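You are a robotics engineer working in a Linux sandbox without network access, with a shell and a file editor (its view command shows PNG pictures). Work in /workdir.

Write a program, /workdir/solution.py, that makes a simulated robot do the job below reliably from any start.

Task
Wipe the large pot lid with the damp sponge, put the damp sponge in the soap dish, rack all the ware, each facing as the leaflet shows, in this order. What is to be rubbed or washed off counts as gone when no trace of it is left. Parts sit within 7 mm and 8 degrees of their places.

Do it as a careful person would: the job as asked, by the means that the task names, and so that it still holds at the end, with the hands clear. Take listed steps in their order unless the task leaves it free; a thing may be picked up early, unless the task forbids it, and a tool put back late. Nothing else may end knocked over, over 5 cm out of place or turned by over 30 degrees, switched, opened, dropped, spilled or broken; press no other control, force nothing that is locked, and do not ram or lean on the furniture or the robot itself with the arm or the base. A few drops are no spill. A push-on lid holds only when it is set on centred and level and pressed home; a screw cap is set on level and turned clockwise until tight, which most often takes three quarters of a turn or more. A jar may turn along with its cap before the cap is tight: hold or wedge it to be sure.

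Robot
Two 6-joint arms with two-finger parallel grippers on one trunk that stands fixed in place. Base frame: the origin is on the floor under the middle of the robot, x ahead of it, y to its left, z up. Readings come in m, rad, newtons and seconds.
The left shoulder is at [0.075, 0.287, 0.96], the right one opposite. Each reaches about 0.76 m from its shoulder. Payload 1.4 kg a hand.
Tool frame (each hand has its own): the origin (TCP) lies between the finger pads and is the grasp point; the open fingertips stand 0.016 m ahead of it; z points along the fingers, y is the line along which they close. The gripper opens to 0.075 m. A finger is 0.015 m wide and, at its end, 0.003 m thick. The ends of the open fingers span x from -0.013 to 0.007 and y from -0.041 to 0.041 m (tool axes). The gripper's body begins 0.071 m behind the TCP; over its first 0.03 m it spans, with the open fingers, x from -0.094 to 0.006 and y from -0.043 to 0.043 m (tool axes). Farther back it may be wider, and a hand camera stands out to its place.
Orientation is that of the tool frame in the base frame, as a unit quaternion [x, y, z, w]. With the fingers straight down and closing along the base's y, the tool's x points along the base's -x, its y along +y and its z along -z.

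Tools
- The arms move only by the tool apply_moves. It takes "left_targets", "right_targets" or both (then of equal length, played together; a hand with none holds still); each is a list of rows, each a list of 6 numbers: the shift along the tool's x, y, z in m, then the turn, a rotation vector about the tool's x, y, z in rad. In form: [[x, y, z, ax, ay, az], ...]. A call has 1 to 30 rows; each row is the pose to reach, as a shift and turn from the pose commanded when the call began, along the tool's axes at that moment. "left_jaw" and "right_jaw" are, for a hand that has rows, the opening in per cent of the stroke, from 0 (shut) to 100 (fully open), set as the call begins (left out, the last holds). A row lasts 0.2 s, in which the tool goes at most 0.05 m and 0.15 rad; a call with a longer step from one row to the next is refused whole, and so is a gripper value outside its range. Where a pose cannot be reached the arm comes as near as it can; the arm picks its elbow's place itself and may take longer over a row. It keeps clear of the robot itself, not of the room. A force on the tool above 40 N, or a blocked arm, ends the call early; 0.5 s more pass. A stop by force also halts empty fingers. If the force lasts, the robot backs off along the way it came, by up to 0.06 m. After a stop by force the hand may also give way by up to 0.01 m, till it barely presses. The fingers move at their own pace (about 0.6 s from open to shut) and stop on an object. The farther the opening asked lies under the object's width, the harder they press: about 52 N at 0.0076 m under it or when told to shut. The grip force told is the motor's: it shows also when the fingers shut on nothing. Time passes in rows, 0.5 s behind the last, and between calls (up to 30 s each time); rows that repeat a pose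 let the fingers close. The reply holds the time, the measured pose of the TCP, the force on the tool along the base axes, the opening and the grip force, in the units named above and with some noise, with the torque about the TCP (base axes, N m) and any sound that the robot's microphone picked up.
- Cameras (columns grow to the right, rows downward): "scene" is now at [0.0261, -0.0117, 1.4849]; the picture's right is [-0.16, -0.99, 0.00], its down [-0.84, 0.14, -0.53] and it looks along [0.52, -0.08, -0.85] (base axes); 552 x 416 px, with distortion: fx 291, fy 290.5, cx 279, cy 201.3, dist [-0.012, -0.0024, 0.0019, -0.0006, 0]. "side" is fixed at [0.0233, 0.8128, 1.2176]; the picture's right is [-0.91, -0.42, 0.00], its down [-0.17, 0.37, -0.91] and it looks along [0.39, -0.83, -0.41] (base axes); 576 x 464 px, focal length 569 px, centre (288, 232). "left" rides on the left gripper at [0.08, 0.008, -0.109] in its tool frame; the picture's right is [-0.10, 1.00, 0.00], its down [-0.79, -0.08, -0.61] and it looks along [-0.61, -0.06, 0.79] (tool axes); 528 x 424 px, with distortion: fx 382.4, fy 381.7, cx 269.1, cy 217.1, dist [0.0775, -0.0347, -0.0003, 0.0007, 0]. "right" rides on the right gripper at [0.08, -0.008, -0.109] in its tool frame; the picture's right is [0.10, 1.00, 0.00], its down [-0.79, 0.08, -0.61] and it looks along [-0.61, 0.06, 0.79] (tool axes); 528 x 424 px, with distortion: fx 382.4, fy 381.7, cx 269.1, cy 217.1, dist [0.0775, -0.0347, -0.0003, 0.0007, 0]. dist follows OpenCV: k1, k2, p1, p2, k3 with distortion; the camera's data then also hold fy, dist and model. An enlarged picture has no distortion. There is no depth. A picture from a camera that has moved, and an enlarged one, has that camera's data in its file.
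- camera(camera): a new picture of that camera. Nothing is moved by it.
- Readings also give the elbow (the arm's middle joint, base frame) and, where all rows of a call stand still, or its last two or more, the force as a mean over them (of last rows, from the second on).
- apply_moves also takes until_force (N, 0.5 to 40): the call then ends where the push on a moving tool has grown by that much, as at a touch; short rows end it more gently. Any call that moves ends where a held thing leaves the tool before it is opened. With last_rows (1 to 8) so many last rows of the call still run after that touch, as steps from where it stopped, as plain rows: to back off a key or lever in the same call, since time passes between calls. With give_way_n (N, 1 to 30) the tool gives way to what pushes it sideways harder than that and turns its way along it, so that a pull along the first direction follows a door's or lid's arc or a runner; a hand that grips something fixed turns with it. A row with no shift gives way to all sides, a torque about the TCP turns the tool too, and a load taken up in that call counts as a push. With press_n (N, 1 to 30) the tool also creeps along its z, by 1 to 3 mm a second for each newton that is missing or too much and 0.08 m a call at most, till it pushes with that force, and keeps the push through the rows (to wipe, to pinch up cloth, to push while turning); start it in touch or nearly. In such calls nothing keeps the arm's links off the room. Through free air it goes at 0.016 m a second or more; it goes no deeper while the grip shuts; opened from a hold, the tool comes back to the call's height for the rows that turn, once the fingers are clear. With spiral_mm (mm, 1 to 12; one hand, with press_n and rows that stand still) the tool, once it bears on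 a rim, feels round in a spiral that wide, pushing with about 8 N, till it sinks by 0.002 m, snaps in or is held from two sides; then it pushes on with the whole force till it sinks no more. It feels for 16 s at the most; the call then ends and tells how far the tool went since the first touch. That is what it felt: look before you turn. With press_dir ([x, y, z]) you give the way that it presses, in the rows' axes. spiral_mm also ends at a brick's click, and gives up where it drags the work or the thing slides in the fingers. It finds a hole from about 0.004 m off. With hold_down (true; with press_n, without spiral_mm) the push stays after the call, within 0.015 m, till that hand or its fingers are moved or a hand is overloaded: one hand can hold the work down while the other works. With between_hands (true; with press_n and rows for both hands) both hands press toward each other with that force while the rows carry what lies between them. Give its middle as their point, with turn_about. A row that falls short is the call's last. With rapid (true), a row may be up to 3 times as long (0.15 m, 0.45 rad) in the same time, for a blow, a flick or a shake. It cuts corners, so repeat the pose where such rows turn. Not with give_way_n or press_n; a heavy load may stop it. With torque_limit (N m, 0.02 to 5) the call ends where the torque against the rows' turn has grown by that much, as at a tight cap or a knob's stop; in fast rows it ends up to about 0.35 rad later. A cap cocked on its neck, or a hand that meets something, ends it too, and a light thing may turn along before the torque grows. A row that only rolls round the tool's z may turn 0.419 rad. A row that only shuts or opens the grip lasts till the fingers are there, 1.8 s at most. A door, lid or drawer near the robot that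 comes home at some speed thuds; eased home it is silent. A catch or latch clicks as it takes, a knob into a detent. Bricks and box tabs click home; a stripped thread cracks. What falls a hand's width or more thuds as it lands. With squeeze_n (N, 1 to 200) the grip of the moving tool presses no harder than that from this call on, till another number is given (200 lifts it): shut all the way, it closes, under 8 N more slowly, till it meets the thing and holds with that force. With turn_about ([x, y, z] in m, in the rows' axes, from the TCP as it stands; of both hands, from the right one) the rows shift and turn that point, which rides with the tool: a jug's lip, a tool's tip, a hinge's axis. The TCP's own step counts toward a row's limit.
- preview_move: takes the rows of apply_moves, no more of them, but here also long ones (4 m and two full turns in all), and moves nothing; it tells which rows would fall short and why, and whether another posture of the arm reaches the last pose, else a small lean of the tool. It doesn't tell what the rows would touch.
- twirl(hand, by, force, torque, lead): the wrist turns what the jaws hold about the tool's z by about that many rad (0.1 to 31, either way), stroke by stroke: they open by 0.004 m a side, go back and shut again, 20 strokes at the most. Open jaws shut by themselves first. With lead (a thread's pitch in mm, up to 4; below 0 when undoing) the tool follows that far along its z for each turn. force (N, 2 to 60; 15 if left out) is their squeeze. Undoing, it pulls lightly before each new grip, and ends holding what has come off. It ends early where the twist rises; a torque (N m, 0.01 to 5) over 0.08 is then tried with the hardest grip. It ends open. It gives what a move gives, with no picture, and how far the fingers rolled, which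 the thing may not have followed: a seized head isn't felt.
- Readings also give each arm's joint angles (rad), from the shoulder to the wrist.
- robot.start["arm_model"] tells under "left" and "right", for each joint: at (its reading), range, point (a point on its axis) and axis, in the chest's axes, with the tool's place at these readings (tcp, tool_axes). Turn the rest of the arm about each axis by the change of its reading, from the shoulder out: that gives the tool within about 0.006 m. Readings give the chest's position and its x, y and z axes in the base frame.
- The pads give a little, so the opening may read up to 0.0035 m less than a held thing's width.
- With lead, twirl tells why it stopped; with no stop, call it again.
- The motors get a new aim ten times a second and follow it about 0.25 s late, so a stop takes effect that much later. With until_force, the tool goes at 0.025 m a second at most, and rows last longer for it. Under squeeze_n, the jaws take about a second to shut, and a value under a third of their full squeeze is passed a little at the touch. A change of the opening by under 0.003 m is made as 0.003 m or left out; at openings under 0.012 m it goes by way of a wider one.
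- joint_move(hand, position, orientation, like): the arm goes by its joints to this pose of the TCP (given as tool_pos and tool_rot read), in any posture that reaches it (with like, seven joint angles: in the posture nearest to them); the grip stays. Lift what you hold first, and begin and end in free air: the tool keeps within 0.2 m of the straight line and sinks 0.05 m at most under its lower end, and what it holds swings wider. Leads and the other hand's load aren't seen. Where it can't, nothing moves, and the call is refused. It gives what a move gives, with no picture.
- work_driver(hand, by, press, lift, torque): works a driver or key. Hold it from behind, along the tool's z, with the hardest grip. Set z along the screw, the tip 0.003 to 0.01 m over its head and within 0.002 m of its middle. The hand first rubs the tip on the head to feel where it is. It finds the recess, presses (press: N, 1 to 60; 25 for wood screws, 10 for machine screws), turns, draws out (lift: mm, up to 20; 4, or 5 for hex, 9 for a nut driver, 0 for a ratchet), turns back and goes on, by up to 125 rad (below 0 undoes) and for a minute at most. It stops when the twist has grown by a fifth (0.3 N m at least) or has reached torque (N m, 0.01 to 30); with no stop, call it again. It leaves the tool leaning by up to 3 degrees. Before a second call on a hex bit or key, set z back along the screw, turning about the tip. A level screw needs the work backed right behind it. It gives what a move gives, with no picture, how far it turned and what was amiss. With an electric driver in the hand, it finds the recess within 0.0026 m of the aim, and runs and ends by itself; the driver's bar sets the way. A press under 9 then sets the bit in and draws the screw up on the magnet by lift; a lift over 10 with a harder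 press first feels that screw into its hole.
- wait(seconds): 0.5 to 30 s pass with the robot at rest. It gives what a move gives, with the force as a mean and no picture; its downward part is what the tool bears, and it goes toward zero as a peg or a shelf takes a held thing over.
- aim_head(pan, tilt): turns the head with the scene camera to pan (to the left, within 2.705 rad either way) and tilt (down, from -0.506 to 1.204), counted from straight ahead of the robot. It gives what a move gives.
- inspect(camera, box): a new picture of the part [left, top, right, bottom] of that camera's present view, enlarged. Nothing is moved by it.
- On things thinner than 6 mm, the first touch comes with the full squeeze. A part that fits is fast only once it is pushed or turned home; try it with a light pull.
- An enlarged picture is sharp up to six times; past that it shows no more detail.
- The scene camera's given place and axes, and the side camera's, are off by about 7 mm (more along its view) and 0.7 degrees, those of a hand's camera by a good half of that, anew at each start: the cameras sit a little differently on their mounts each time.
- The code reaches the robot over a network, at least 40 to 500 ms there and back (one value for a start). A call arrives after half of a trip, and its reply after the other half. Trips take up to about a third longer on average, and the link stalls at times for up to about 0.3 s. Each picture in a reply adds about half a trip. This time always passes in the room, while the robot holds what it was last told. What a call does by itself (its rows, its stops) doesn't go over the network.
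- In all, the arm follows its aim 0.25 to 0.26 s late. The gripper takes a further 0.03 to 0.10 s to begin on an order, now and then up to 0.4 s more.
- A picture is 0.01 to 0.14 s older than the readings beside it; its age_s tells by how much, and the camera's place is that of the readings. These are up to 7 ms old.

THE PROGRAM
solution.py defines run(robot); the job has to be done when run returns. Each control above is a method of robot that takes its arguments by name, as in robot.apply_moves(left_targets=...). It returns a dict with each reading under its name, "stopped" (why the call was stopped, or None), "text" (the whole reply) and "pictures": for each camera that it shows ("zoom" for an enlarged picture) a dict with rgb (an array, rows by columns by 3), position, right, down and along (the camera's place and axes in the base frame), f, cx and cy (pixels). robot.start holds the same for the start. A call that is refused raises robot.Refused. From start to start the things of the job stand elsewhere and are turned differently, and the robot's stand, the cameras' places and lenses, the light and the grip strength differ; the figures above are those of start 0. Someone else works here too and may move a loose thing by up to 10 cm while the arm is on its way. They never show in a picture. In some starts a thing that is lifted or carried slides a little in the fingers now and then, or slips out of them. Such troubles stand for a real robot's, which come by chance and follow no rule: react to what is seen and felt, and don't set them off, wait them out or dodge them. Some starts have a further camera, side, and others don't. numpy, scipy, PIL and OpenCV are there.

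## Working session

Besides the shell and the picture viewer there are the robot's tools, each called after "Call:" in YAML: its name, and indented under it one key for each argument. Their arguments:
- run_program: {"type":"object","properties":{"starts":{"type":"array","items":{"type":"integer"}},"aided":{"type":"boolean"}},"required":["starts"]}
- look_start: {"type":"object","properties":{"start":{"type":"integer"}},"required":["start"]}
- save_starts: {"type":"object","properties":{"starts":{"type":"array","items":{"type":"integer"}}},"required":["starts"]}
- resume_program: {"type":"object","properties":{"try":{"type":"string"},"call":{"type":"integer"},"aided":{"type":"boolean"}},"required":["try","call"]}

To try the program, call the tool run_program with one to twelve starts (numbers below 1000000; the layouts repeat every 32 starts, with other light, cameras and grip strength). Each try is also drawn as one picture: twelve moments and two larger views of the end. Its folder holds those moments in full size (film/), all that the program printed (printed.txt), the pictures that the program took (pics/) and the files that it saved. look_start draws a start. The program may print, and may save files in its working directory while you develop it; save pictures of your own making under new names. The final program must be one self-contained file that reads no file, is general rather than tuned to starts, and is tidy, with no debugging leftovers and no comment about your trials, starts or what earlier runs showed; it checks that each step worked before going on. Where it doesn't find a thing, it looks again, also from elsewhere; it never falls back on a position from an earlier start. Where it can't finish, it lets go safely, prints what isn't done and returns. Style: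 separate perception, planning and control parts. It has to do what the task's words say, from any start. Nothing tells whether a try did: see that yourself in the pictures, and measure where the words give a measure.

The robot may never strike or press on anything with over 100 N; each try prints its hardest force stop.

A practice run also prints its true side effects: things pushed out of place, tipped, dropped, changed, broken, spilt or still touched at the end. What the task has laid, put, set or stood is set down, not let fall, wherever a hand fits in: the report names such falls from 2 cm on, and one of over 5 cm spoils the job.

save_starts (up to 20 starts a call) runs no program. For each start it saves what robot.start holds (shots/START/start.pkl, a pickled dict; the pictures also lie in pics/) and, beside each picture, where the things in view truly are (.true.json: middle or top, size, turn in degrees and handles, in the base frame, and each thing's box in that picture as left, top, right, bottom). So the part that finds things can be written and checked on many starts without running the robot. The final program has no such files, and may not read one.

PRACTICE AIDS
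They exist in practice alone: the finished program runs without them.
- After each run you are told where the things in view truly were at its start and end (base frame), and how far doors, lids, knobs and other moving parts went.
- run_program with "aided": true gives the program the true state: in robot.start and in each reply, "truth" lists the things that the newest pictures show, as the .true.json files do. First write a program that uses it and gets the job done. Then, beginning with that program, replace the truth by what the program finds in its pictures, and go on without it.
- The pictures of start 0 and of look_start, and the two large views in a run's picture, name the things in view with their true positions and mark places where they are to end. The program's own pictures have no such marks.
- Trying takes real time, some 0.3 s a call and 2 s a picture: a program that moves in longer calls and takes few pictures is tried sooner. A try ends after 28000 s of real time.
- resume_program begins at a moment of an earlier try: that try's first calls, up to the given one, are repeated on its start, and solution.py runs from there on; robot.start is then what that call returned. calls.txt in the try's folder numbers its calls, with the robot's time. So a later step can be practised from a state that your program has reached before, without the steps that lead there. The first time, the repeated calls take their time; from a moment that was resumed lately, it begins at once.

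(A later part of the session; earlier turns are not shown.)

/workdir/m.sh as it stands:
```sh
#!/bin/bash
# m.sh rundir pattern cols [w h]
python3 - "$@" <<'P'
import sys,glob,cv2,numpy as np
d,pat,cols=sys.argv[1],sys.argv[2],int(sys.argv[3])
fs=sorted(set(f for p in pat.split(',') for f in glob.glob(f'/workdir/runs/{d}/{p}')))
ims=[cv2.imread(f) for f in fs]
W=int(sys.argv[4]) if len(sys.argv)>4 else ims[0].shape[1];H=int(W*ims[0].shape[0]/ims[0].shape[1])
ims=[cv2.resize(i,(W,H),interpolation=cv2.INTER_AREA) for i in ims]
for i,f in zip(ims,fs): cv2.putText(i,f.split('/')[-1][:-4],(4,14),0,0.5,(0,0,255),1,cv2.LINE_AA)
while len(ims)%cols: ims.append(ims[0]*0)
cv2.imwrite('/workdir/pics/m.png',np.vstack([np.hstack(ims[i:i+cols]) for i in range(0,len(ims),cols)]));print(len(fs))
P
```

Call:
run_program:
  starts: [0,1,2,3,4,5,6,7,8,9,10,11]

```text
start 0: the program ran to its end; ended at 1041 s after 725 calls; force stops 0; side effects: none; picture: runs/034_start0/film.png
truly, at the start (base frame, m): 
truly, at the end (base frame, m): 
Trouble: the large lid is not where it was.
Trouble: the plate does not go into its place.
Trouble: the plate does not go into its place.
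More trouble: the right arm was stopped on its way.
More trouble: the right arm was stopped on its way.
More trouble: the right arm was stopped on its way.
 above exception, another exception occurred:

Traceback (most recent call last):
  File "solution.py", line 2141, in guarded
    try: f()
         ~^^
  File "solution.py", line 2043, in do
    self.rack_ware()
    ~~~~~~~~~~~~~~^^
  File "solution.py", line 2032, in rack_ware
    self.attempt(lambda: self.rack_one(moves[0]), 1)
    ~~~~~~~~~~~~^^^^^^^^^^^^^^^^^^^^^^^^^^^^^^^^^^^^
  File "solution.py", line 1973, in attempt
    self.recover()
    ~~~~~~~~~~~~^^
  File "solution.py", line 1962, in recover
    raise Trouble("the hands do not get clear")
solx.Trouble: the hands do not get clear

undone: ['racking a plate', 'racking a plate', 'racking a plate', 'racking a tumbler', 'racking a tumbler', 'racking a tumbler', 'racking a bowl', 'racking a bowl', 'racking a bowl', 'racking a cutlery cup']

start 1: the program ran to its end; ended at 1700 s after 1261 calls; force stops 0; side effects: none; picture: runs/034_start1/film.png
truly, at the start (base frame, m): 
truly, at the end (base frame, m): damp sponge middle [0.418, 0.031, 0.76]; large pot lid middle [0.745, 0.12, 0.841], turned 107.0 degrees; soap dish top [0.427, 0.036, 0.744], turned 96.0 degrees; dish drainer middle [0.65, 0.0, 0.773], turned -90.0 degrees; small pot lid middle [0.685, 0.12, 0.826], turned 85.0 degrees; steel snack plate middle [0.633, 0.12, 0.828], turned 142.0 degrees; steel snack plate middle [0.444, 0.143, 0.758], turned 31.0 degrees; steel snack plate middle [0.583, 0.12, 0.827], turned -82.0 degrees; steel tea tumbler middle [0.655, -0.022, 0.799], turned 88.0 degrees; steel tea tumbler middle [0.652, -0.096, 0.799], turned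 138.0 degrees; steel tea tumbler middle [0.65, -0.172, 0.799], turned 119.0 degrees; steel chutney bowl middle [0.561, -0.098, 0.774], turned -179.0 degrees; steel chutney bowl middle [0.562, -0.021, 0.774], turned 30.0 degrees; steel chutney bowl middle [0.559, -0.176, 0.774], turned 93.0 degrees; cutlery cup middle [0.81, -0.252, 0.769], turned -69.0 degrees
Trouble: the plate does not go into its place.
Trouble: there is no way to the place of the plate.
Trouble: the right arm was stopped on its way.
Trouble: the fingers do not get round the plate.
Trouble: the plate is not where it was.
Trouble: the plate is not where it was.
Trouble: the plate is not where it was.
Trouble: the cutlery cup does not go into its place.
undone: ['racking a plate', 'racking a cutlery cup']

start 2: the program ran to its end; ended at 1728 s after 1269 calls; force stops 0; side effects: none; picture: runs/034_start2/film.png
truly, at the start (base frame, m): 
truly, at the end (base frame, m): damp sponge middle [0.414, 0.063, 0.767]; large pot lid middle [0.718, 0.128, 0.841], turned 117.0 degrees; soap dish top [0.414, 0.053, 0.744], turned -91.0 degrees; dish drainer middle [0.626, 0.007, 0.773], turned -89.0 degrees; small pot lid middle [0.659, 0.128, 0.826], turned 75.0 degrees; steel snack plate middle [0.607, 0.127, 0.828], turned -109.0 degrees; steel snack plate middle [0.416, 0.134, 0.768], turned 27.0 degrees; steel snack plate middle [0.507, 0.126, 0.828], turned 93.0 degrees; steel tea tumbler middle [0.628, -0.014, 0.799], turned 155.0 degrees; steel tea tumbler middle [0.631, -0.09, 0.799], turned 165.0 degrees; steel tea tumbler middle [0.631, -0.168, 0.799], turned 88.0 degrees; steel chutney bowl middle [0.537, -0.091, 0.774], turned -178.0 degrees; steel chutney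 bowl middle [0.536, -0.165, 0.774], turned 131.0 degrees; steel chutney bowl middle [0.536, -0.016, 0.774], turned -155.0 degrees; cutlery cup middle [0.7, -0.419, 0.769], turned -97.0 degrees
Trouble: the plate does not go into its place.
Trouble: the plate does not go into its place.
Trouble: the bowl is not where it was.
Trouble: the right arm was stopped on its way.
Trouble: the cutlery cup is not where it was.
undone: ['putting the sponge in the soap dish', 'racking a cutlery cup', 'seating a plate properly']

start 3: the program ran to its end; ended at 856 s after 484 calls; force stops 0; side effects: drainer lid large is still touched; drainer sponge is still touched; picture: runs/034_start3/film.png
truly, at the start (base frame, m): 
truly, at the end (base frame, m): 
    result = _quantile(arr,
                       quantiles=q,
    ...<2 lines>...
                       out=out,
                       weights=wgt)
    slices_having_nans = np.isnan(arr[-1, ...])
                                  ~~~^^^^^^^^^
IndexError: index -1 is out of bounds for axis 0 with size 0

undone: ['wiping the large lid', 'putting the sponge in the soap dish', 'racking a large lid', 'racking a small lid', 'racking a plate', 'racking a plate', 'racking a plate', 'racking a tumbler', 'racking a tumbler', 'racking a tumbler', 'racking a bowl', 'racking a bowl', 'racking a bowl', 'racking a cutlery cup']

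start 4: the program ran to its end; ended at 1190 s after 752 calls; force stops 0; side effects: none; picture: runs/034_start4/film.png
truly, at the start (base frame, m): 
truly, at the end (base frame, m): damp sponge middle [0.324, -0.094, 0.76]; large pot lid middle [0.663, -0.036, 0.841], turned -88.0 degrees; soap dish top [0.325, -0.095, 0.744], turned -88.0 degrees; dish drainer middle [0.568, -0.155, 0.773], turned -91.0 degrees; small pot lid middle [0.604, -0.035, 0.826], turned 74.0 degrees; steel snack plate middle [0.553, -0.035, 0.827], turned -95.0 degrees; steel snack plate middle [0.502, -0.034, 0.827], turned -76.0 degrees; steel snack plate middle [0.452, -0.034, 0.828], turned 97.0 degrees; steel tea tumbler middle [0.567, -0.253, 0.799], turned 164.0 degrees; steel tea tumbler middle [0.572, -0.177, 0.799], turned 85.0 degrees; steel tea tumbler middle [0.567, -0.334, 0.799], turned 39.0 degrees; steel chutney bowl middle [0.474, -0.326, 0.774], turned -164.0 degrees; steel chutney bowl middle [0.48, -0.176, 0.774], turned 73.0 degrees; steel chutney bowl middle [0.477, -0.251, 0.774], turned -148.0 degrees; cutlery cup middle [0.66, -0.255, 0.801], turned -165.0 degrees
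undone: []

start 5: the program ran to its end; ended at 1591 s after 1067 calls; force stops 0; side effects: none; picture: runs/034_start5/film.png
truly, at the start (base frame, m): 
truly, at the end (base frame, m): damp sponge middle [0.38, -0.008, 0.76]; large pot lid middle [0.71, 0.069, 0.84], turned 92.0 degrees; soap dish top [0.383, -0.01, 0.744], turned -90.0 degrees; dish drainer middle [0.613, -0.05, 0.773], turned -91.0 degrees; small pot lid middle [0.65, 0.07, 0.826], turned -90.0 degrees; steel snack plate middle [0.598, 0.071, 0.828], turned -84.0 degrees; steel snack plate middle [0.653, -0.375, 0.747], turned -8.0 degrees; steel snack plate middle [0.498, 0.072, 0.828], turned -147.0 degrees; steel tea tumbler middle [0.615, -0.148, 0.799], turned 115.0 degrees; steel tea tumbler middle [0.617, -0.072, 0.799], turned 1.0 degrees; steel tea tumbler middle [0.613, -0.224, 0.799], turned 124.0 degrees; steel chutney bowl middle [0.518, -0.228, 0.774], turned -20.0 degrees; steel chutney bowl middle [0.515, -0.147, 0.774], turned 92.0 degrees; steel chutney bowl middle [0.525, -0.07, 0.774], turned -166.0 degrees; cutlery cup middle [0.704, -0.15, 0.801], turned -145.0 degrees
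Trouble: the plate does not go into its place.
Trouble: the fingers do not get round the plate.
Trouble: the fingers do not get round the plate.
Trouble: the fingers do not get round the plate.
Trouble: the fingers do not get round the plate.
Trouble: there is no way to the place of the cutlery cup.
undone: ['racking a plate']

start 6: the program ran to its end; ended at 1461 s after 903 calls; force stops 0; side effects: none; picture: runs/034_start6/film.png
truly, at the start (base frame, m): 
truly, at the end (base frame, m): damp sponge middle [0.375, 0.108, 0.76]; large pot lid middle [0.729, 0.184, 0.84], turned 141.0 degrees; soap dish top [0.377, 0.107, 0.744], turned -75.0 degrees; dish drainer middle [0.653, 0.051, 0.773], turned -81.0 degrees; small pot lid middle [0.67, 0.175, 0.826], turned 89.0 degrees; steel snack plate middle [0.624, 0.168, 0.828], turned -81.0 degrees; steel snack plate middle [0.52, 0.153, 0.827], turned -82.0 degrees; steel snack plate middle [0.57, 0.16, 0.828], turned -82.0 degrees; steel tea tumbler middle [0.661, 0.03, 0.799], turned 171.0 degrees; steel tea tumbler middle [0.672, -0.046, 0.799], turned 125.0 degrees; steel tea tumbler middle [0.683, -0.123, 0.799], turned 29.0 degrees; steel chutney bowl middle [0.568, 0.018, 0.774], turned 100.0 degrees; steel chutney bowl middle [0.59, -0.139, 0.774], turned 39.0 degrees; steel chutney bowl middle [0.577, -0.057, 0.774], turned -124.0 degrees; cutlery cup middle [0.396, -0.513, 0.785], turned -2.0 degrees
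Trouble: the plate does not go into its place.
Trouble: the plate does not go into its place.
undone: ['racking a cutlery cup']

start 7: the program ran to its end; ended at 1372 s after 998 calls; force stops 0; side effects: none; picture: runs/034_start7/film.png
truly, at the start (base frame, m): 
truly, at the end (base frame, m): damp sponge middle [0.372, 0.018, 0.76]; large pot lid middle [0.691, 0.127, 0.841], turned -103.0 degrees; soap dish top [0.372, 0.018, 0.744], turned -88.0 degrees; dish drainer middle [0.593, 0.009, 0.773], turned -92.0 degrees; small pot lid middle [0.631, 0.128, 0.826], turned -91.0 degrees; steel snack plate middle [0.58, 0.129, 0.828], turned -97.0 degrees; steel snack plate middle [0.53, 0.131, 0.828], turned -104.0 degrees; steel snack plate middle [0.48, 0.132, 0.827], turned -84.0 degrees; steel tea tumbler middle [0.596, -0.014, 0.799], turned 162.0 degrees; steel tea tumbler middle [0.591, -0.091, 0.799], turned 94.0 degrees; steel tea tumbler middle [0.589, -0.163, 0.799], turned 135.0 degrees; steel chutney bowl middle [0.497, -0.161, 0.774], turned -153.0 degrees; steel chutney bowl middle [0.5, -0.084, 0.774], turned 78.0 degrees; steel chutney bowl middle [0.505, -0.01, 0.774], turned 159.0 degrees; cutlery cup middle [0.682, -0.092, 0.801], turned 60.0 degrees
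Trouble: the left arm was stopped on its way.
Trouble: the large lid is not where it was.
Trouble: the small lid is not in the fingers.
Trouble: the small lid is not in the fingers.
undone: []

start 8: the program ran to its end; ended at 1641 s after 1140 calls; force stops 0; side effects: none; picture: runs/034_start8/film.png
truly, at the start (base frame, m): 
truly, at the end (base frame, m): damp sponge middle [0.323, 0.015, 0.76]; large pot lid middle [0.698, 0.067, 0.841], turned 104.0 degrees; soap dish top [0.324, 0.012, 0.744], turned 88.0 degrees; dish drainer middle [0.593, -0.043, 0.773], turned -95.0 degrees; small pot lid middle [0.639, 0.073, 0.826], turned 75.0 degrees; steel snack plate middle [0.587, 0.078, 0.828], turned -97.0 degrees; steel snack plate middle [0.488, 0.087, 0.828], turned -29.0 degrees; steel snack plate middle [0.538, 0.082, 0.828], turned -108.0 degrees; steel tea tumbler middle [0.592, -0.062, 0.799], turned 72.0 degrees; steel tea tumbler middle [0.58, -0.217, 0.799], turned 140.0 degrees; steel tea tumbler middle [0.586, -0.139, 0.799], turned 76.0 degrees; steel chutney bowl middle [0.495, -0.132, 0.774], turned -153.0 degrees; steel chutney bowl middle [0.485, -0.213, 0.774], turned -15.0 degrees; steel chutney bowl middle [0.504, -0.057, 0.774], turned -176.0 degrees; cutlery cup middle [0.675, -0.15, 0.801], turned 68.0 degrees
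Trouble: the plate does not go into its place.
Trouble: the plate does not go into its place.
undone: []

start 9: the program ran to its end; ended at 1480 s after 1060 calls; force stops 0; side effects: none; picture: runs/034_start9/film.png
truly, at the start (base frame, m): 
truly, at the end (base frame, m): damp sponge middle [0.315, -0.03, 0.76]; large pot lid middle [0.655, 0.047, 0.841], turned -128.0 degrees; soap dish top [0.316, -0.024, 0.744], turned -94.0 degrees; dish drainer middle [0.559, -0.071, 0.773], turned -91.0 degrees; small pot lid middle [0.595, 0.048, 0.826], turned 93.0 degrees; steel snack plate middle [0.544, 0.049, 0.828], turned 90.0 degrees; steel snack plate middle [0.579, -0.402, 0.747], turned -96.0 degrees; steel snack plate middle [0.558, -0.619, 0.747], turned 20.0 degrees; steel tea tumbler middle [0.562, -0.093, 0.799], turned 79.0 degrees; steel tea tumbler middle [0.554, -0.17, 0.799], turned 115.0 degrees; steel tea tumbler middle [0.556, -0.243, 0.799], turned 136.0 degrees; steel chutney bowl middle [0.464, -0.166, 0.774], turned 106.0 degrees; steel chutney bowl middle [0.47, -0.092, 0.774], turned 25.0 degrees; steel chutney bowl middle [0.464, -0.249, 0.774], turned 120.0 degrees; cutlery cup middle [0.647, -0.172, 0.801], turned 116.0 degrees
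Trouble: the small lid is not where it was.
Trouble: the small lid is not where it was.
Trouble: the plate is not where it was.
Trouble: the plate is not where it was.
Trouble: the plate is not where it was.
Trouble: the plate is not where it was.
Trouble: the plate is not where it was.
Trouble: the plate is not where it was.
Trouble: the plate is not where it was.
Trouble: the plate is not where it was.
Trouble: the plate is not where it was.
Trouble: the plate is not where it was.
undone: ['racking a plate', 'racking a plate']

start 10: the program ran to its end; ended at 1403 s after 986 calls; force stops 0; side effects: none; picture: runs/034_start10/film.png
truly, at the start (base frame, m): 
truly, at the end (base frame, m): damp sponge middle [0.372, -0.077, 0.76]; large pot lid middle [0.694, 0.02, 0.841], turned 125.0 degrees; soap dish top [0.373, -0.077, 0.744], turned -87.0 degrees; dish drainer middle [0.6, -0.1, 0.773], turned -90.0 degrees; small pot lid middle [0.634, 0.02, 0.826], turned -79.0 degrees; steel snack plate middle [0.583, 0.02, 0.827], turned -89.0 degrees; steel snack plate middle [0.533, 0.02, 0.827], turned 89.0 degrees; steel snack plate middle [0.483, 0.02, 0.828], turned 94.0 degrees; steel tea tumbler middle [0.603, -0.121, 0.799], turned 45.0 degrees; steel tea tumbler middle [0.601, -0.196, 0.799], turned 147.0 degrees; steel tea tumbler middle [0.603, -0.274, 0.799], turned 140.0 degrees; steel chutney bowl middle [0.509, -0.196, 0.774], turned 97.0 degrees; steel chutney bowl middle [0.508, -0.272, 0.774], turned 97.0 degrees; steel chutney bowl middle [0.512, -0.121, 0.774], turned 159.0 degrees; cutlery cup middle [0.701, -0.473, 0.769], turned 46.0 degrees
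Trouble: the right arm was stopped on its way.
Trouble: the cutlery cup is not where it was.
Trouble: the cutlery cup is not where it was.
Trouble: the cutlery cup is not where it was.
Trouble: the cutlery cup is not where it was.
undone: ['racking a cutlery cup']

start 11: the program ran to its end; ended at 1939 s after 1058 calls; force stops 0; side effects: none; picture: runs/034_start11/film.png
truly, at the start (base frame, m): 
truly, at the end (base frame, m): damp sponge middle [0.386, 0.041, 0.76]; large pot lid middle [0.721, 0.115, 0.841], turned -82.0 degrees; soap dish top [0.384, 0.038, 0.744], turned -94.0 degrees; dish drainer middle [0.629, -0.006, 0.773], turned -89.0 degrees; small pot lid middle [0.662, 0.115, 0.826], turned 89.0 degrees; steel snack plate middle [0.61, 0.114, 0.828], turned -77.0 degrees; steel snack plate middle [0.501, 0.019, 0.849], turned -73.0 degrees; steel snack plate middle [0.56, 0.113, 0.827], turned -92.0 degrees; steel tea tumbler middle [0.631, -0.029, 0.799], turned 109.0 degrees; steel tea tumbler middle [0.632, -0.103, 0.799], turned 68.0 degrees; steel tea tumbler middle [0.631, -0.18, 0.799], turned 102.0 degrees; steel chutney bowl middle [0.537, -0.18, 0.774], turned 88.0 degrees; steel chutney bowl middle [0.537, -0.101, 0.774], turned 101.0 degrees; steel chutney bowl middle [0.542, -0.029, 0.774], turned -165.0 degrees; cutlery cup middle [0.723, -0.103, 0.801], turned -88.0 degrees
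Trouble: the large lid is not where it was.
Trouble: the plate does not go into its place.
Trouble: the plate is not in the fingers.
Trouble: there is no way to the place of the cutlery cup.
Trouble: there is no way to the place of the cutlery cup.
Trouble: there is no way to the place of the cutlery cup.
undone: ['racking a plate']
```

```bash
cd /workdir && for s in 0 1 2; do echo "== $s"; grep -v "^   fit\|^   at\|SAVED\|sighted\|  out \|^survey seated 14\|  shut [stlbc]\|  lifted [stlbc]\|  hover [stlbc]\|  in [stlb]\|rubbed" runs/034_start$s/log.txt | cut -c1-150 | sed 's/ w[0-9]* p[0-9]*//; s/  */ /g' | awk '/MOVE/ && !/plate|cutl/ {next} {print}' | head -64; done 2>&1 | head -110
```

```text
== 0
WIPE right 2.70 [356.1 191.1 0. ] -105 lean 30 t 120 c56
TROUBLE the large lid is not where it was t 208 c121 <lambda>>wipe_lid>take_up>grasp>look_closely
WIPE right 2.71 [413.6 198. 0. ] -120 lean 30 t 238 c154
 clean? 22 [-1.3 -0.4 0.2] d022 t 410 c258
 clean? 31 [-2.9 -2.1 -1.9] d025 t 496 c311
 clean? 30 [-2.8 -2.2 -1.9] d026 t 496 c312
MOVE left plate [533.8 377.7 -0. ] to [590.9 -7.6 88.7] merit 2.19 lean 63 t 714 c489
 shut plate open 4.9 F [ 0.5 -0.4 0.9] miss [ 2.4 0.3 4.3 5.3 -19.9 3.4] [] t 737 c499
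 shut plate open 6.5 F [-1.8 0.5 1.4] miss [ 1.3 -0.5 0.7 -1.1 -7.7 -4.6] [] t 746 c507
 lifted plate open 2.0 F [ 1.9 -0.2 -1.8] miss [-0.5 -0. -2.1 3.4 9.8 -3. ] [] t 749 c509
 hover plate open 2.0 F [ 2.9 0.1 -0.2] miss [ 0.9 1.9 -4. 13.4 2.2 8.3] [] t 756 c510
 in plate open 2.3 F [-0.9 1.7 1.5] miss [ 0.3 -1.4 4.3 -12.6 -2.7 -3.6] ['4.6'] t 766 c518
 in plate open 2.3 F [-4. 1.6 0.2] miss [ -9. -1.3 0.4 -22.7 49.6 -1.8] ['9.1'] t 767 c519
 call 520 apply_moves t 769.4 stopped in row 7 (left hand): the force on the tool changed by as much as was asked; the commanded pose now lies on the
 call 521 apply_moves t 771.1 stopped in row 4 (left hand): the force on the tool changed by as much as was asked; the commanded pose now lies on the
 in plate open 2.5 F [ 0.7 -1.6 -1.3] miss [ -8. -6.3 1.6 -72.4 75. 9.2] ['21.0'] t 771 c521
 call 525 apply_moves t 774.2 None ["left hand out of reach, approached as far as the arm can: row 9 (row 9: the arm can't take that pose from this p
 hover plate open 2.3 F [-1.8 0.6 -0.7] miss [ 3. 1.2 1.4 8.5 -13.7 7.7] [] t 778 c527
 in plate open 2.3 F [-0.7 2.6 5. ] miss [ 0.6 -0.8 5.6 -8.6 -4.5 -1.8] ['5.7'] t 784 c532
 in plate open 2.3 F [-5.7 0.9 1.3] miss [ -8.8 -2.2 -0.2 -13.6 52. 1.2] ['9.1'] t 785 c533
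 call 534 apply_moves t 786.8 stopped in row 6 (left hand): the force on the tool changed by as much as was asked; the commanded pose now lies on the
 call 535 apply_moves t 788.3 stopped in row 4 (left hand): the force on the tool changed by as much as was asked; the commanded pose now lies on the
 in plate open 2.5 F [-1.4 -0.5 -2.2] miss [ -8.1 -3.9 -1.2 -58.2 64.4 7.9] ['24.3'] t 788 c535
 hover plate open 2.3 F [ 3.5 0.4 -0.6] miss [ 0.3 2.5 -3.4 15.6 6.1 7.6] [] t 795 c541
 in plate open 2.3 F [-1.1 2.8 3.2] miss [ -0.4 -0. 5.3 -18.1 -6.7 -4.4] ['5.3'] t 804 c549
 in plate open 2.3 F [-4.7 1.1 0.2] miss [ -8.9 -2.2 2.2 -24.9 47.1 -8.2] ['9.4'] t 805 c550
 call 551 apply_moves t 807.6 stopped in row 7 (left hand): the force on the tool changed by as much as was asked; the commanded pose now lies on the
 call 552 apply_moves t 809.3 stopped in row 4 (left hand): the force on the tool changed by as much as was asked; the commanded pose now lies on the
 in plate open 2.7 F [ 2.2 -1.2 1.5] miss [ -7.9 -4.7 1.9 -108.5 68.6 -10.5] ['20.3'] t 809 c552
TROUBLE the plate does not go into its place t 813 c556 <lambda>>rack_one>carry>put
 hover plate open 2.3 F [ 0.6 0.3 -0.1] miss [-1.2 0.6 -3. 0.8 21.9 1.2] [] t 822 c562
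 in plate open 3.2 F [-1.8 0.3 3.3] miss [ 9.4 -0.9 19.8 -6.9 -85.4 4.3] ['21.9'] t 831 c568
 hover plate open 2.3 F [-0.8 0.1 -1.3] miss [ 0.5 -0.5 2. 3.5 -9.6 6.9] [] t 837 c573
 in plate open 3.4 F [-0.9 0.5 2.1] miss [ 9. -2.8 17. -13.8 -69.8 -0.8] ['19.4'] t 847 c580
 hover plate open 2.3 F [ 0.5 -0.9 -1.8] miss [ 0.5 -0.6 1.2 2. -6.7 0.6] [] t 853 c585
 in plate open 3.6 F [-1.3 0.6 3. ] miss [ 6.8 -1.7 13.6 -9. -56. 0.9] ['15.3'] t 860 c589
MOVE right plate [585.3 223. -0. ] to [590.9 -7.6 88.7] merit 2.19 lean 63 t 879 c614
 shut plate open 3.8 F [-1.3 -2.9 1.4] miss [ 1.7 2.6 4.5 7.3 -14.5 -1.7] [] t 906 c625
 shut plate open 5.8 F [0.4 0.5 1.2] miss [ 0.5 -0.2 0.2 -2.4 -0.8 -0.3] [] t 915 c633
 lifted plate open 2.0 F [ 1.3 1.9 -2.7] miss [ -1.2 -1.9 -6.4 -14.7 12.1 9.2] [] t 919 c635
 hover plate open 2.0 F [-3.3 -0.5 -1.7] miss [ -0.2 -3.4 -3.4 -23. 9. -5.8] [] t 924 c636
 call 644 apply_moves t 933.7 stopped in row 5 (right hand): the force on the tool changed by as much as was asked; the commanded pose now lies on th
 in plate open 2.3 F [-0.2 -2.3 7.4] miss [ 10.3 6.8 12.3 39.4 -51. 13.5] ['17.4'] t 935 c645
 hover plate open 2.3 F [-2.5 -0.4 -1.5] miss [ -0.2 -2.9 -2.5 -14.5 10.4 -4.7] [] t 941 c651
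 in plate open 2.5 F [1.1 1.3 2.6] miss [ 1.4 6. 6.5 32.9 -14. 11.4] ['9.0'] t 951 c659
 in plate open 2.9 F [-4.7 1.8 1.5] miss [-3.3 6.7 5. 37.7 4.7 10.9] ['9.0'] t 953 c660
 in plate open 2.9 F [-0.4 0.5 4.3] miss [-1.7 11.1 9.8 62.7 2.3 21.9] ['14.9'] t 955 c661
 hover plate open 2.3 F [ 3.6 1.6 -0.1] miss [ 5.2 -2.5 1.8 -3.6 -30.5 -3.9] [] t 962 c666
 in plate open 2.3 F [3. 0.8 0.1] miss [-0.7 -0.2 0.9 5.2 1.7 -3.2] ['1.2'] t 971 c674
 in plate open 2.3 F [-0.7 0.8 -0.9] miss [-0.4 -0.2 1.8 5.9 -2.7 -7.4] ['1.8'] t 972 c675
 in plate open 2.3 F [ 1.8 -0.2 3.3] miss [ 6.1 7.4 8.1 48.7 -36.7 19.3] ['12.6'] t 975 c676
TROUBLE the plate does not go into its place t 979 c680 <lambda>>rack_one>carry>put
 hover plate open 2.3 F [4.9 9.2 0.3] miss [ 8.1 13.4 -3. -43. 95.6 -28. ] [] t 988 c686
 in plate open 2.3 F [ 5.2 9.5 -0.5] miss [ 16. 23.8 47. -49.4 7.7 -8.6] ['55.0'] t 998 c694
 call 702 apply_moves t 1013.1 stopped in row 8 (right hand): the arm was blocked; the commanded pose is now the measured one ['stops so far: 1', 'st
 call 703 joint_move t 1014.2 None ['stops so far: 1']
 call 704 apply_moves t 1016.0 None ['right hand out of reach, approached as far as the arm can: row 4 (row 4: joint 3 at its end (1 is at the should
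 call 705 apply_moves t 1017.1 None ['right hand out of reach, approached as far as the arm can: row 2 (row 2: the arm is stretched; short by 0.01 m 
TROUBLE the right arm was stopped on its way t 1017 c705 free_hands>park>go>travel
 call 709 apply_moves t 1018.8 None ['stops so far: 1']
 call 710 apply_moves t 1019.8 None ['stops so far: 1']
 call 711 joint_move t 1020.8 None ['stops so far: 1']
 call 712 apply_moves t 1027.7 None ['stops so far: 1']
 call 713 apply_moves t 1032.2 stopped in row 17 (right hand): the arm was blocked; the commanded pose is now the measured one ['stops so far: 2', 's
== 1
WIPE right 2.00 [420.7 270.6 0. ] -105 lean 30 t 130 c54
 clean? 30 [ 7. 8.2 11.3] d018 t 368 c220
 clean? 41 [-2.8 -2. -1.5] d023 t 477 c293
 clean? 41 [-2.8 -2.1 -1.3] d024 t 477 c294
MOVE left plate [599.7 581.7 -0. ] to [634.7 131.4 88.7] merit 1.95 lean 63 t 673 c443
 shut plate open 6.2 F [ 0.5 -0.6 1.6] miss [-2.1 -0.3 -0.7 2.9 12.9 0.6] [] t 693 c457
 lifted plate open 2.2 F [ 2.8 0.4 -1.2] miss [-1.7 -2.9 -2.1 -0. 19.6 2.1] [] t 696 c459
 hover plate open 2.2 F [ 0.3 0.1 -0.9] miss [-1.2 1.7 -4.3 11.6 16.9 12.4] [] t 703 c460
 in plate open 2.5 F [ 0.3 0.4 -0.3] miss [-0.7 -0.5 3.4 2.2 0.7 -1.7] ['3.5'] t 712 c468
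 in plate open 3.9 F [-8.1 2.8 4.8] miss [-15.4 -2.7 -2.4 -19.2 73.3 4.7] ['15.8'] t 714 c469
 hover plate open 2.5 F [ 1. 0. -1.3] miss [ 0.2 0.1 -0.7 16.8 -3.8 2.5] [] t 719 c474
 in plate open 2.5 F [ 0.5 -0.4 -0.9] miss [ 0.3 1.4 2.9 -1.2 -4.3 -3.1] ['3.2'] t 726 c482
 in plate open 3.1 F [-6.6 0.2 -1.5] miss [-14.1 -1.7 -5.8 -18.3 84. 11.2] ['15.4'] t 729 c483
 hover plate open 2.5 F [ 2.6 0.4 -0.8] miss [-1. -0.2 2.6 -6.8 -5.4 -4.6] [] t 733 c488
 in plate open 2.5 F [ 0.4 1. -0.4] miss [ 0.4 0.3 3.3 -3.9 4. 4.4] ['3.3'] t 741 c496
 in plate open 3.6 F [-4.9 0. 0.6] miss [-12.9 -1.3 -2.4 -14.6 83. 11.8] ['13.2'] t 744 c497
TROUBLE the plate does not go into its place t 747 c501 <lambda>>rack_one>carry>put
 hover plate open 2.2 F [0.9 0.1 0. ] miss [ 1.1 -1.7 -0.8 -10.9 11. -9.9] [] t 752 c505
 in plate open 3.1 F [-2. -0.4 1.8] miss [ 5.5 -0.9 12.4 11. -50.6 -8. ] ['13.6'] t 761 c511
 hover plate open 2.2 F [ 1. 0.2 -1.7] miss [ 0.7 -0.8 1.9 -6.2 -9.6 -7.4] [] t 767 c516
 in plate open 3.1 F [-1.7 -0.4 1.8] miss [ 2.7 1.3 10.5 1.8 -39. 4.3] ['10.9'] t 777 c524
MOVE left plate [600.9 337.6 0. ] to [634.7 131.4 88.7] merit 1.95 lean 63 t 788 c537
 shut plate open 6.7 F [-1. 0.9 1.6] miss [ -0.4 -1.4 1.4 -12.5 -1.7 -1.6] [] t 806 c550
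 lifted plate open 2.2 F [ 0.9 1.5 -1.8] miss [-3.9 -1.7 -4.3 -4. 28.2 2.4] [] t 810 c552
 hover plate open 2.2 F [ 1.7 0.2 -0.1] miss [-2.6 -1.3 -4.2 11.3 9.2 -5.2] [] t 814 c553
 in plate open 2.5 F [-0.7 -0.2 -0.3] miss [-0. 0.4 4.5 0.7 2.3 1.6] ['4.5'] t 823 c561
 in plate open 4.5 F [-6.2 -0.7 -0.3] miss [-12.9 -2.3 -2.3 -17.6 60. -14.8] ['13.3'] t 826 c562
 hover plate open 2.5 F [ 2.3 0.4 -0.1] miss [ 0.8 2.3 1.7 9. 2.6 -3.9] [] t 831 c567
 in plate open 2.5 F [ 0.1 0.3 -0.4] miss [-0.2 -1.6 5.8 -5.1 2.4 -6.8] ['6.0'] t 838 c574
 in plate open 5.3 F [-5.7 -0.3 -0.2] miss [-10.1 -3.5 2.9 -41.9 72.7 -5.3] ['11.1'] t 841 c575
 in plate open 5.9 F [-4.1 0.2 3.4] miss [ -9.9 -5.9 10.8 -79.3 77.3 -7.1] ['15.8'] t 843 c576
 hover plate open 2.5 F [ 2.5 0.3 -0.8] miss [ -1.7 -1.2 2.5 -17. 12.6 -7.7] [] t 849 c581
 in plate open 2.5 F [-3. 3.4 7.9] miss [ 1.6 -1.9 3.8 -10.8 -1.8 -4.3] ['4.6'] t 857 c589
 in plate open 4.5 F [-4.6 -0.1 -0.1] miss [-10.5 -3.1 -2.7 -26. 51.1 -7.9] ['11.3'] t 860 c590
 in plate open 5.9 F [-1.4 0.2 6.2] miss [ -1.4 -5.8 8.2 -52.5 7.8 -1.4] ['10.2'] t 862 c591
 call 592 apply_moves t 864.5 None ["left hand out of reach, approached as far as the arm can: row 1 (row 1: the arm can't take that pose from this p
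MOVE right plate [ 656. -563.7 0. ] to [584.5 131.1 88.7] merit 1.62 lean 63 t 872 c603
 shut plate open 5.3 F [-1.4 1.4 1.5] miss [ 0.4 4.3 7.6 15.3 -32.1 27.8] [] t 892 c616
 shut plate open 7.0 F [ 1.3 -2.9 3. ] miss [ 0.7 0.5 0.9 -0.9 -6.7 6.9] [] t 904 c630
 lifted plate open 4.8 F [-1.3 1.7 -1.8] miss [-1.4 -0.1 -3.8 -2.6 12.6 3.4] [] t 907 c632
 hover plate open 4.8 F [ 1.9 0.4 -1.3] miss [ -2.8 -5.2 -8.4 -25.6 18.2 4.1] [] t 914 c633
 call 641 apply_moves t 925.1 stopped in row 11 (right hand): the force on the tool changed by as much as was asked; the commanded pose now lies on t
 in plate open 7.0 F [-0.4 -1.7 2.5] miss [ 1.1 -1.6 -18.3 8.7 26.1 -1.5] ['59.4'] t 925 c641
TROUBLE there is no way to the place of the plate t 927 c645 <lambda>>rack_one>carry>put>way_to
```

```bash
cd /workdir && ls runs/034_start0 | grep "_in\|fitplate\|trouble" | tr '\n' ' '; grep "fit plate\|sighted" runs/034_start0/log.txt | head -24 | cut -c1-110; ./m.sh 034_start0 'd0[45]*_in.jpg' 1 1000
```

```text
d010_trouble.jpg d046_fitplate.jpg d047_fitplate.jpg d048_fitplate.jpg d049_fitplate.jpg d050_in.jpg d051_fitplate.jpg d052_in.jpg d053_fitplate.jpg d054_in.jpg d055_trouble.jpg d056_fitplate.jpg d057_in.jpg d058_fitplate.jpg d059_in.jpg d060_fitplate.jpg d061_in.jpg d063_fitplate.jpg d064_fitplate.jpg d065_fitplate.jpg d066_fitplate.jpg d067_in.jpg d068_fitplate.jpg d069_in.jpg d070_fitplate.jpg d071_in.jpg d072_trouble.jpg d073_fitplate.jpg d074_in.jpg d075_trouble.jpg d076_trouble.jpg d077_trouble.jpg    sighted
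   sighted
   fit plate 0.80 [-3.4 -0.4  0.1  1.6  1.4  0. ] d046
   fit plate 0.88 [ 2.  -1.5 -0.7 -1.8 -0.4  0. ] d047
   fit plate 0.89 [ 1.9  1.7  1.   1.  -2.3  0. ] d048
   fit plate 0.45 [ -20.6    1.1   -1.5  -15.5 -244.6   -4. ] d049
   sighted
   fit plate 0.44 [ -1.6   0.2  -0.3  -4.2 -36.2  -0.9] d051
   sighted
   fit plate 0.49 [ -0.1   0.2   0.9  -5.3 -35.7   0.6] d053
   sighted
   fit plate 0.58 [  0.4   0.1   0.9  -3.4 -69.6   0.9] d056
   fit plate 0.58 [ -2.8   0.1   0.7  -2.1 -74.   -4.2] d058
   fit plate 0.56 [ -5.4  -0.2  -1.1   0.3 -67.3   4.3] d060
   fit plate 0.78 [-1.7 -2.3 -1.8 -2.  -0.1  0. ] d063
   fit plate 0.86 [ 0.3  3.4  3.   6.6 -1.2 -0. ] d064
   fit plate 0.85 [ 6.5  0.3 -0.7 -1.6  2.1 -0. ] d065
   fit plate 0.39 [ -23.2    5.2    3.3  -78.7 -257.8    2.1] d066
   sighted
   fit plate 0.49 [ -13.9   -0.2   -7.9    4.5 -251.6   -3.4] d068
   sighted
   fit plate 0.54 [ -14.8    0.1   -6.6   12.6 -209.6    0.6] d070
   sighted
   fit plate 0.30 [ -12.4   -3.8  -12.6   85.9 -246.8   -8.1] d073
5
```

View /workdir/pics/m.png

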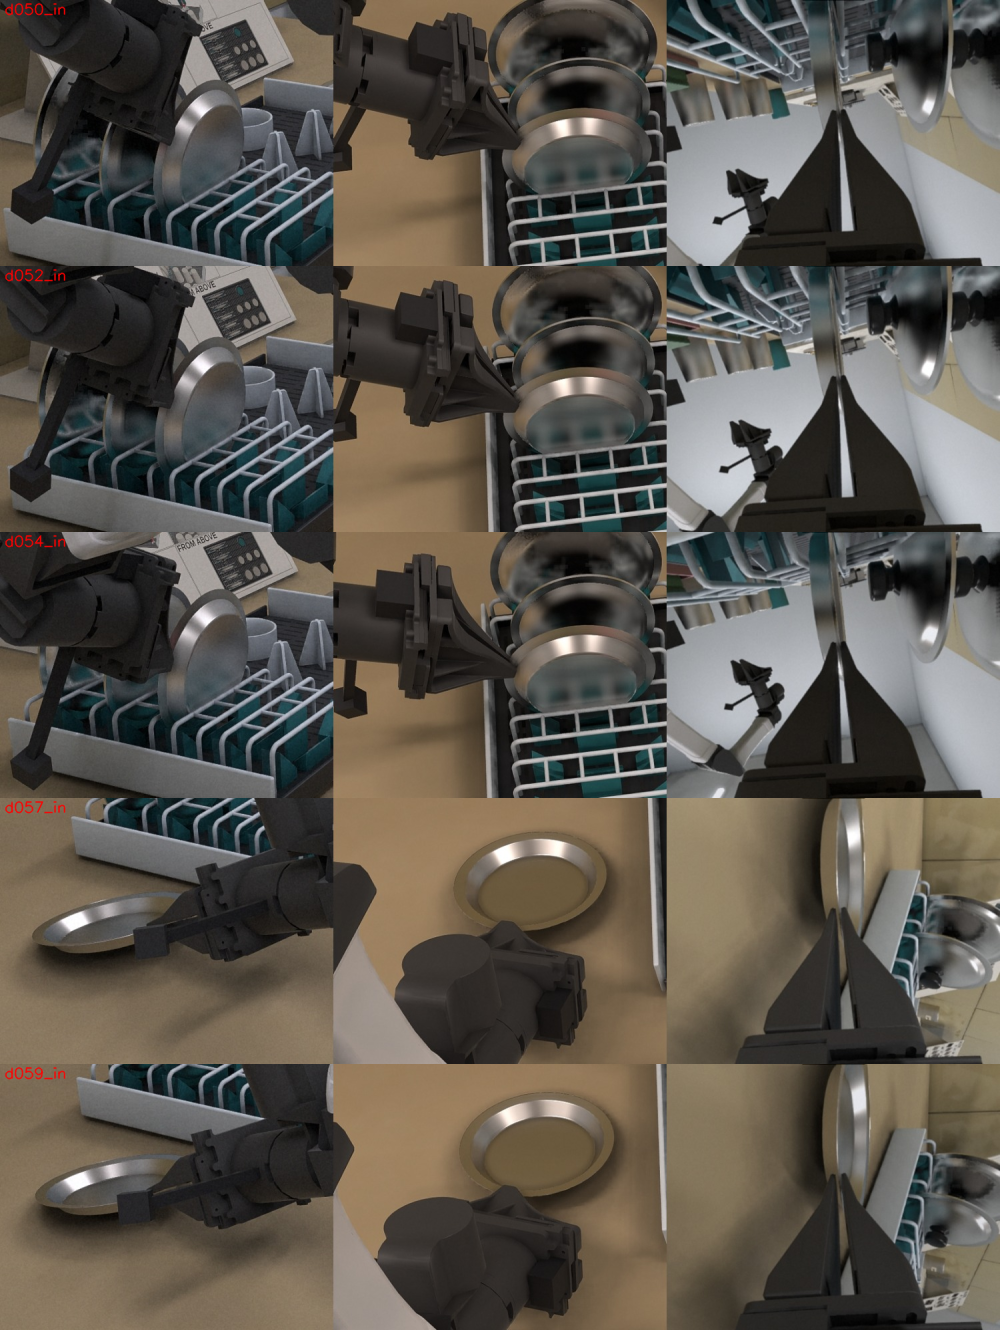

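```bash
cd /workdir && ./m.sh 034_start0 'd049*,d051*,d056*,d066*,d068*,d070*' 3 500; for s in 0 1 2 4 5 6 7 8 9 10 11; do echo "== $s"; grep -A8 "hover plate" runs/034_start$s/log.txt | grep "hover plate\|fit plate\|  in plate" | awk '/hover/{printf "\nH%s ",$4} /fit plate/{gsub(/\[|\]/," ");printf "fit %s x%s z%s tilt%s swing%s |",$3,$4,$6,$7,$8} /in plate/{match($0,/\[.[0-9.]+.\] t/); printf " %s",substr($0,RSTART+2,RLENGTH-6)}' | tail -n +2 | head -7; echo; done
```

```text
6
== 0
H2.0 fit 0.45 x-20.6 z-1.5 tilt-15.5 swing-244.6 | 4.6 9.1 21.0
H2.3 fit 0.44 x-1.6 z-0.3 tilt-4.2 swing-36.2 | 5.7 9.1 24.3
H2.3 fit 0.49 x-0.1 z0.9 tilt-5.3 swing-35.7 | 5.3 9.4 20.3
H2.3 fit 0.58 x0.4 z0.9 tilt-3.4 swing-69.6 | 21.9
H2.3 fit 0.58 x-2.8 z0.7 tilt-2.1 swing-74. | 19.4
H2.3 fit 0.56 x-5.4 z-1.1 tilt0.3 swing-67.3 | 15.3fit 0.78 x-1.7 z-1.8 tilt-2. swing-0.1 |
H2.0 fit 0.39 x-23.2 z3.3 tilt-78.7 swing-257.8 | 17.4

== 1
H2.2 fit 0.63 x-22.2 z6. tilt-6.4 swing-244.6 | 3.5 15.8
H2.5 fit 0.67 x10.7 z5.6 tilt-6.5 swing4. | 3.2 15.4
H2.5 fit 0.56 x-0.2 z0.9 tilt5.2 swing35.5 | 3.3 13.2
H2.2 fit 0.71 x-0.6 z0.9 tilt-0.3 swing34.6 | 13.6
H2.2 fit 0.70 x1.6 z4.6 tilt-1.2 swing34.6 | 10.9fit 0.81 x-2.3 z-2.4 tilt5.2 swing0.9 |
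H2.2 fit 0.60 x16.1 z-2.1 tilt0.4 swing210.6 | 4.5 13.3
H2.5 fit 0.68 x-9.9 z-3.6 tilt-8.7 swing-176.2 | 6.0 11.1 15.8

== 2
H2.3 fit 0.31 x-25. z0.3 tilt75.6 swing-227.6 | 4.0 14.5
H2.3 fit 0.48 x-26.5 z9. tilt67.7 swing-259.6 | 13.0
H2.3 fit 0.62 x16.4 z10.6 tilt-94.2 swing140. | 3.0 19.9
H2.3 fit 0.72 x1.8 z8.8 tilt3.3 swing-33.9 | 12.8
H2.3 fit 0.71 x-5.3 z7.6 tilt3.5 swing-68.2 | 8.3fit 0.77 x-1.5 z0.7 tilt-1.7 swing-3.2 |
H1.9 fit 0.49 x-21.4 z5.5 tilt63.2 swing-197.5 | 14.8
H2.3 fit 0.56 x14.6 z6. tilt-81.4 swing174.2 | 1.2 16.6

== 4
H1.9 fit 0.36 x-24.2 z-3.9 tilt13.7 swing-245.4 | 1.9 2.6 12.8
H2.2 fit 0.43 x-8.9 z-5.1 tilt7.8 swing-143. | 4.8 2.6 31.5
H2.2 fit 0.61 x-17.5 z-11.1 tilt11.5 swing-239.7 | 3.5 3.7 0.9fit 0.61 x5.5 z-0.2 tilt0.3 swing17.5 |
H4.5 fit 0.72 x-2.4 z2.4 tilt-256. swing-78.7 | 2.2 0.9 0.8fit 0.66 x-0.6 z1.4 tilt-6.2 swing-2.4 |
H2.2 fit 0.31 x-18.6 z6.8 tilt-61.9 swing-216.4 | 1.4 1.9 1.0fit 0.66 x-1.1 z2. tilt3.2 swing-9.5 |
== 5
H2.1 fit 0.61 x-13.9 z5. tilt-8. swing-140.2 | 4.1 11.8 23.4
H2.3 fit 0.60 x6.8 z2.7 tilt-9.6 swing5.4 | 5.3 9.6 16.8
H2.3 fit 0.64 x3.5 z1.7 tilt-2.2 swing139.8 | 4.0 11.4 14.8
H2.3 fit 0.68 x7. z0.6 tilt-5.4 swing142. | 16.7
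H2.3 fit 0.68 x1.8 z1.6 tilt-1.2 swing69.7 | 15.6
H2.3 fit 0.67 x-0.5 z1.5 tilt2.1 swing34. | 12.7fit 0.78 x-1.4 z-2.9 tilt-0.2 swing2.2 |
H2.3 fit 0.72 x-7.3 z3.2 tilt18.6 swing-171.8 | 2.2 15.7

== 6
H1.9 fit 0.40 x-21.8 z-1.2 tilt-9.7 swing-241.2 | 4.3 9.3 17.7
H2.2 fit 0.49 x-13.1 z-3.8 tilt3.2 swing-245.5 | 11.2 8.5
H2.5 fit 0.53 x17.4 z6. tilt-7.9 swing141.9 | 3.3 7.0 13.1
H2.5 fit 0.64 x-21.6 z-2.7 tilt62.7 swing-251.3 | 13.3
H2.5 fit 0.60 x0.5 z2.4 tilt-18.6 swing-37.1 | 6.1fit 0.76 x-3.1 z0.7 tilt-2.7 swing-0.9 |
H2.2 fit 0.30 x-26.8 z-2.9 tilt-4.6 swing-246.1 | 2.6 10.1 10.7fit 0.59 x-3.8 z1.8 tilt-7.7 swing-3.8 |
H2.2 fit 0.74 x9.4 z4.8 tilt4.7 swing173.4 | 2.2 14.8

== 7
H2.0 fit 0.60 x9.2 z-4.3 tilt1.2 swing106.9 | 0.9 9.1 9.6fit 0.65 x-2. z2.9 tilt-0.7 swing-5.3 |
H2.3 fit 0.27 x3.4 z1. tilt74.7 swing-38.4 | 1.8 4.3 3.7fit 0.67 x-1.7 z2.6 tilt0. swing-8.4 |
H2.3 fit 0.37 x-19.8 z-3.7 tilt-14.6 swing-211.9 | 3.8 2.0 11.9fit 0.73 x-1.2 z1.9 tilt7. swing-10.6 |
== 8
H2.4 fit 0.55 x-24.6 z-4.7 tilt21.6 swing-248.7 | 23.5
H2.6 fit 0.46 x-5.2 z-2. tilt1.9 swing-70.7 | 8.2 12.5
H2.4 fit 0.49 x-0.3 z0.5 tilt-1.1 swing0.7 | 12.2
H2.4 fit 0.68 x-3.7 z-1.3 tilt-0.3 swing-68.1 | 22.9
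H2.4 fit 0.72 x-12.8 z-9. tilt0.5 swing-243.5 | 19.1
H2.4 fit 0.76 x-10. z-11.2 tilt2. swing-243.5 | 21.1fit 0.82 x-0.7 z-0.3 tilt2.9 swing-2.9 |
H2.2 fit 0.66 x15.8 z-11.7 tilt-3.8 swing35.9 | 6.0 13.0

== 9
H2.0 fit 0.52 x-18.1 z6.7 tilt78.6 swing-157.4 | 13.7
H2.3 fit 0.60 x9.9 z8.7 tilt-101.9 swing210.4 | 4.0 3.8 9.8fit 0.60 x-2.4 z3.1 tilt6.5 swing-5.9 |
== 10
H3.2 fit 0.29 x-15.1 z-0.7 tilt-79.8 swing-203.8 | 6.6 7.5 26.7
H2.6 fit 0.30 x-22.3 z-2.9 tilt-4. swing-245.9 | 5.1 4.9 3.7fit 0.66 x-1.7 z2.7 tilt6.3 swing6.4 |
H3.8 fit 0.62 x0.4 z-2.4 tilt-173.8 swing30.5 | 25.5
H3.8 fit 0.70 x5.8 z-4. tilt4.1 swing47.5 | 4.1 4.3 13.1
H2.6 fit 0.71 x-3.7 z6.5 tilt152.4 swing-63. | 4.0 6.7 8.2fit 0.66 x-1.3 z1.5 tilt-1.8 swing-7.2 |
H2.2 fit 0.53 x-15.1 z-2.1 tilt-11.2 swing-247.8 | 1.7 3.5 6.7fit 0.70 x-1.1 z1.9 tilt-8.4 swing-9.9 |
== 11
H2.2 fit 0.32 x13.8 z1.3 tilt-89.2 swing249.4 | 2.4 9.9 8.6fit 0.62 x-2.5 z3.2 tilt-3.7 swing-8. |
H2.2 fit 0.47 x-20.4 z5.1 tilt-80.6 swing-191.3 | 14.3
H2.4 fit 0.49 x-7.1 z0.1 tilt4.5 swing-145.3 | 7.0 7.1 15.8
H2.4 fit 0.56 x-21.4 z-8.9 tilt92.7 swing-248.7 | 8.5 20.9
H2.2 fit 0.72 x-15.3 z-13.4 tilt-6.5 swing-245.9 | 15.4fit 0.76 x0.8 z-2. tilt5.8 swing-3.3 |
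H2.2 fit 0.65 x12.1 z1.7 tilt3.2 swing244.3 | 1.5 4.9 7.3fit 0.64 x-1.7 z2.5 tilt2.6 swing-10.2 |
H4.2 fit 0.69 x-27.1 z-6.1 tilt92.6 swing-237.7 | 21.6
```

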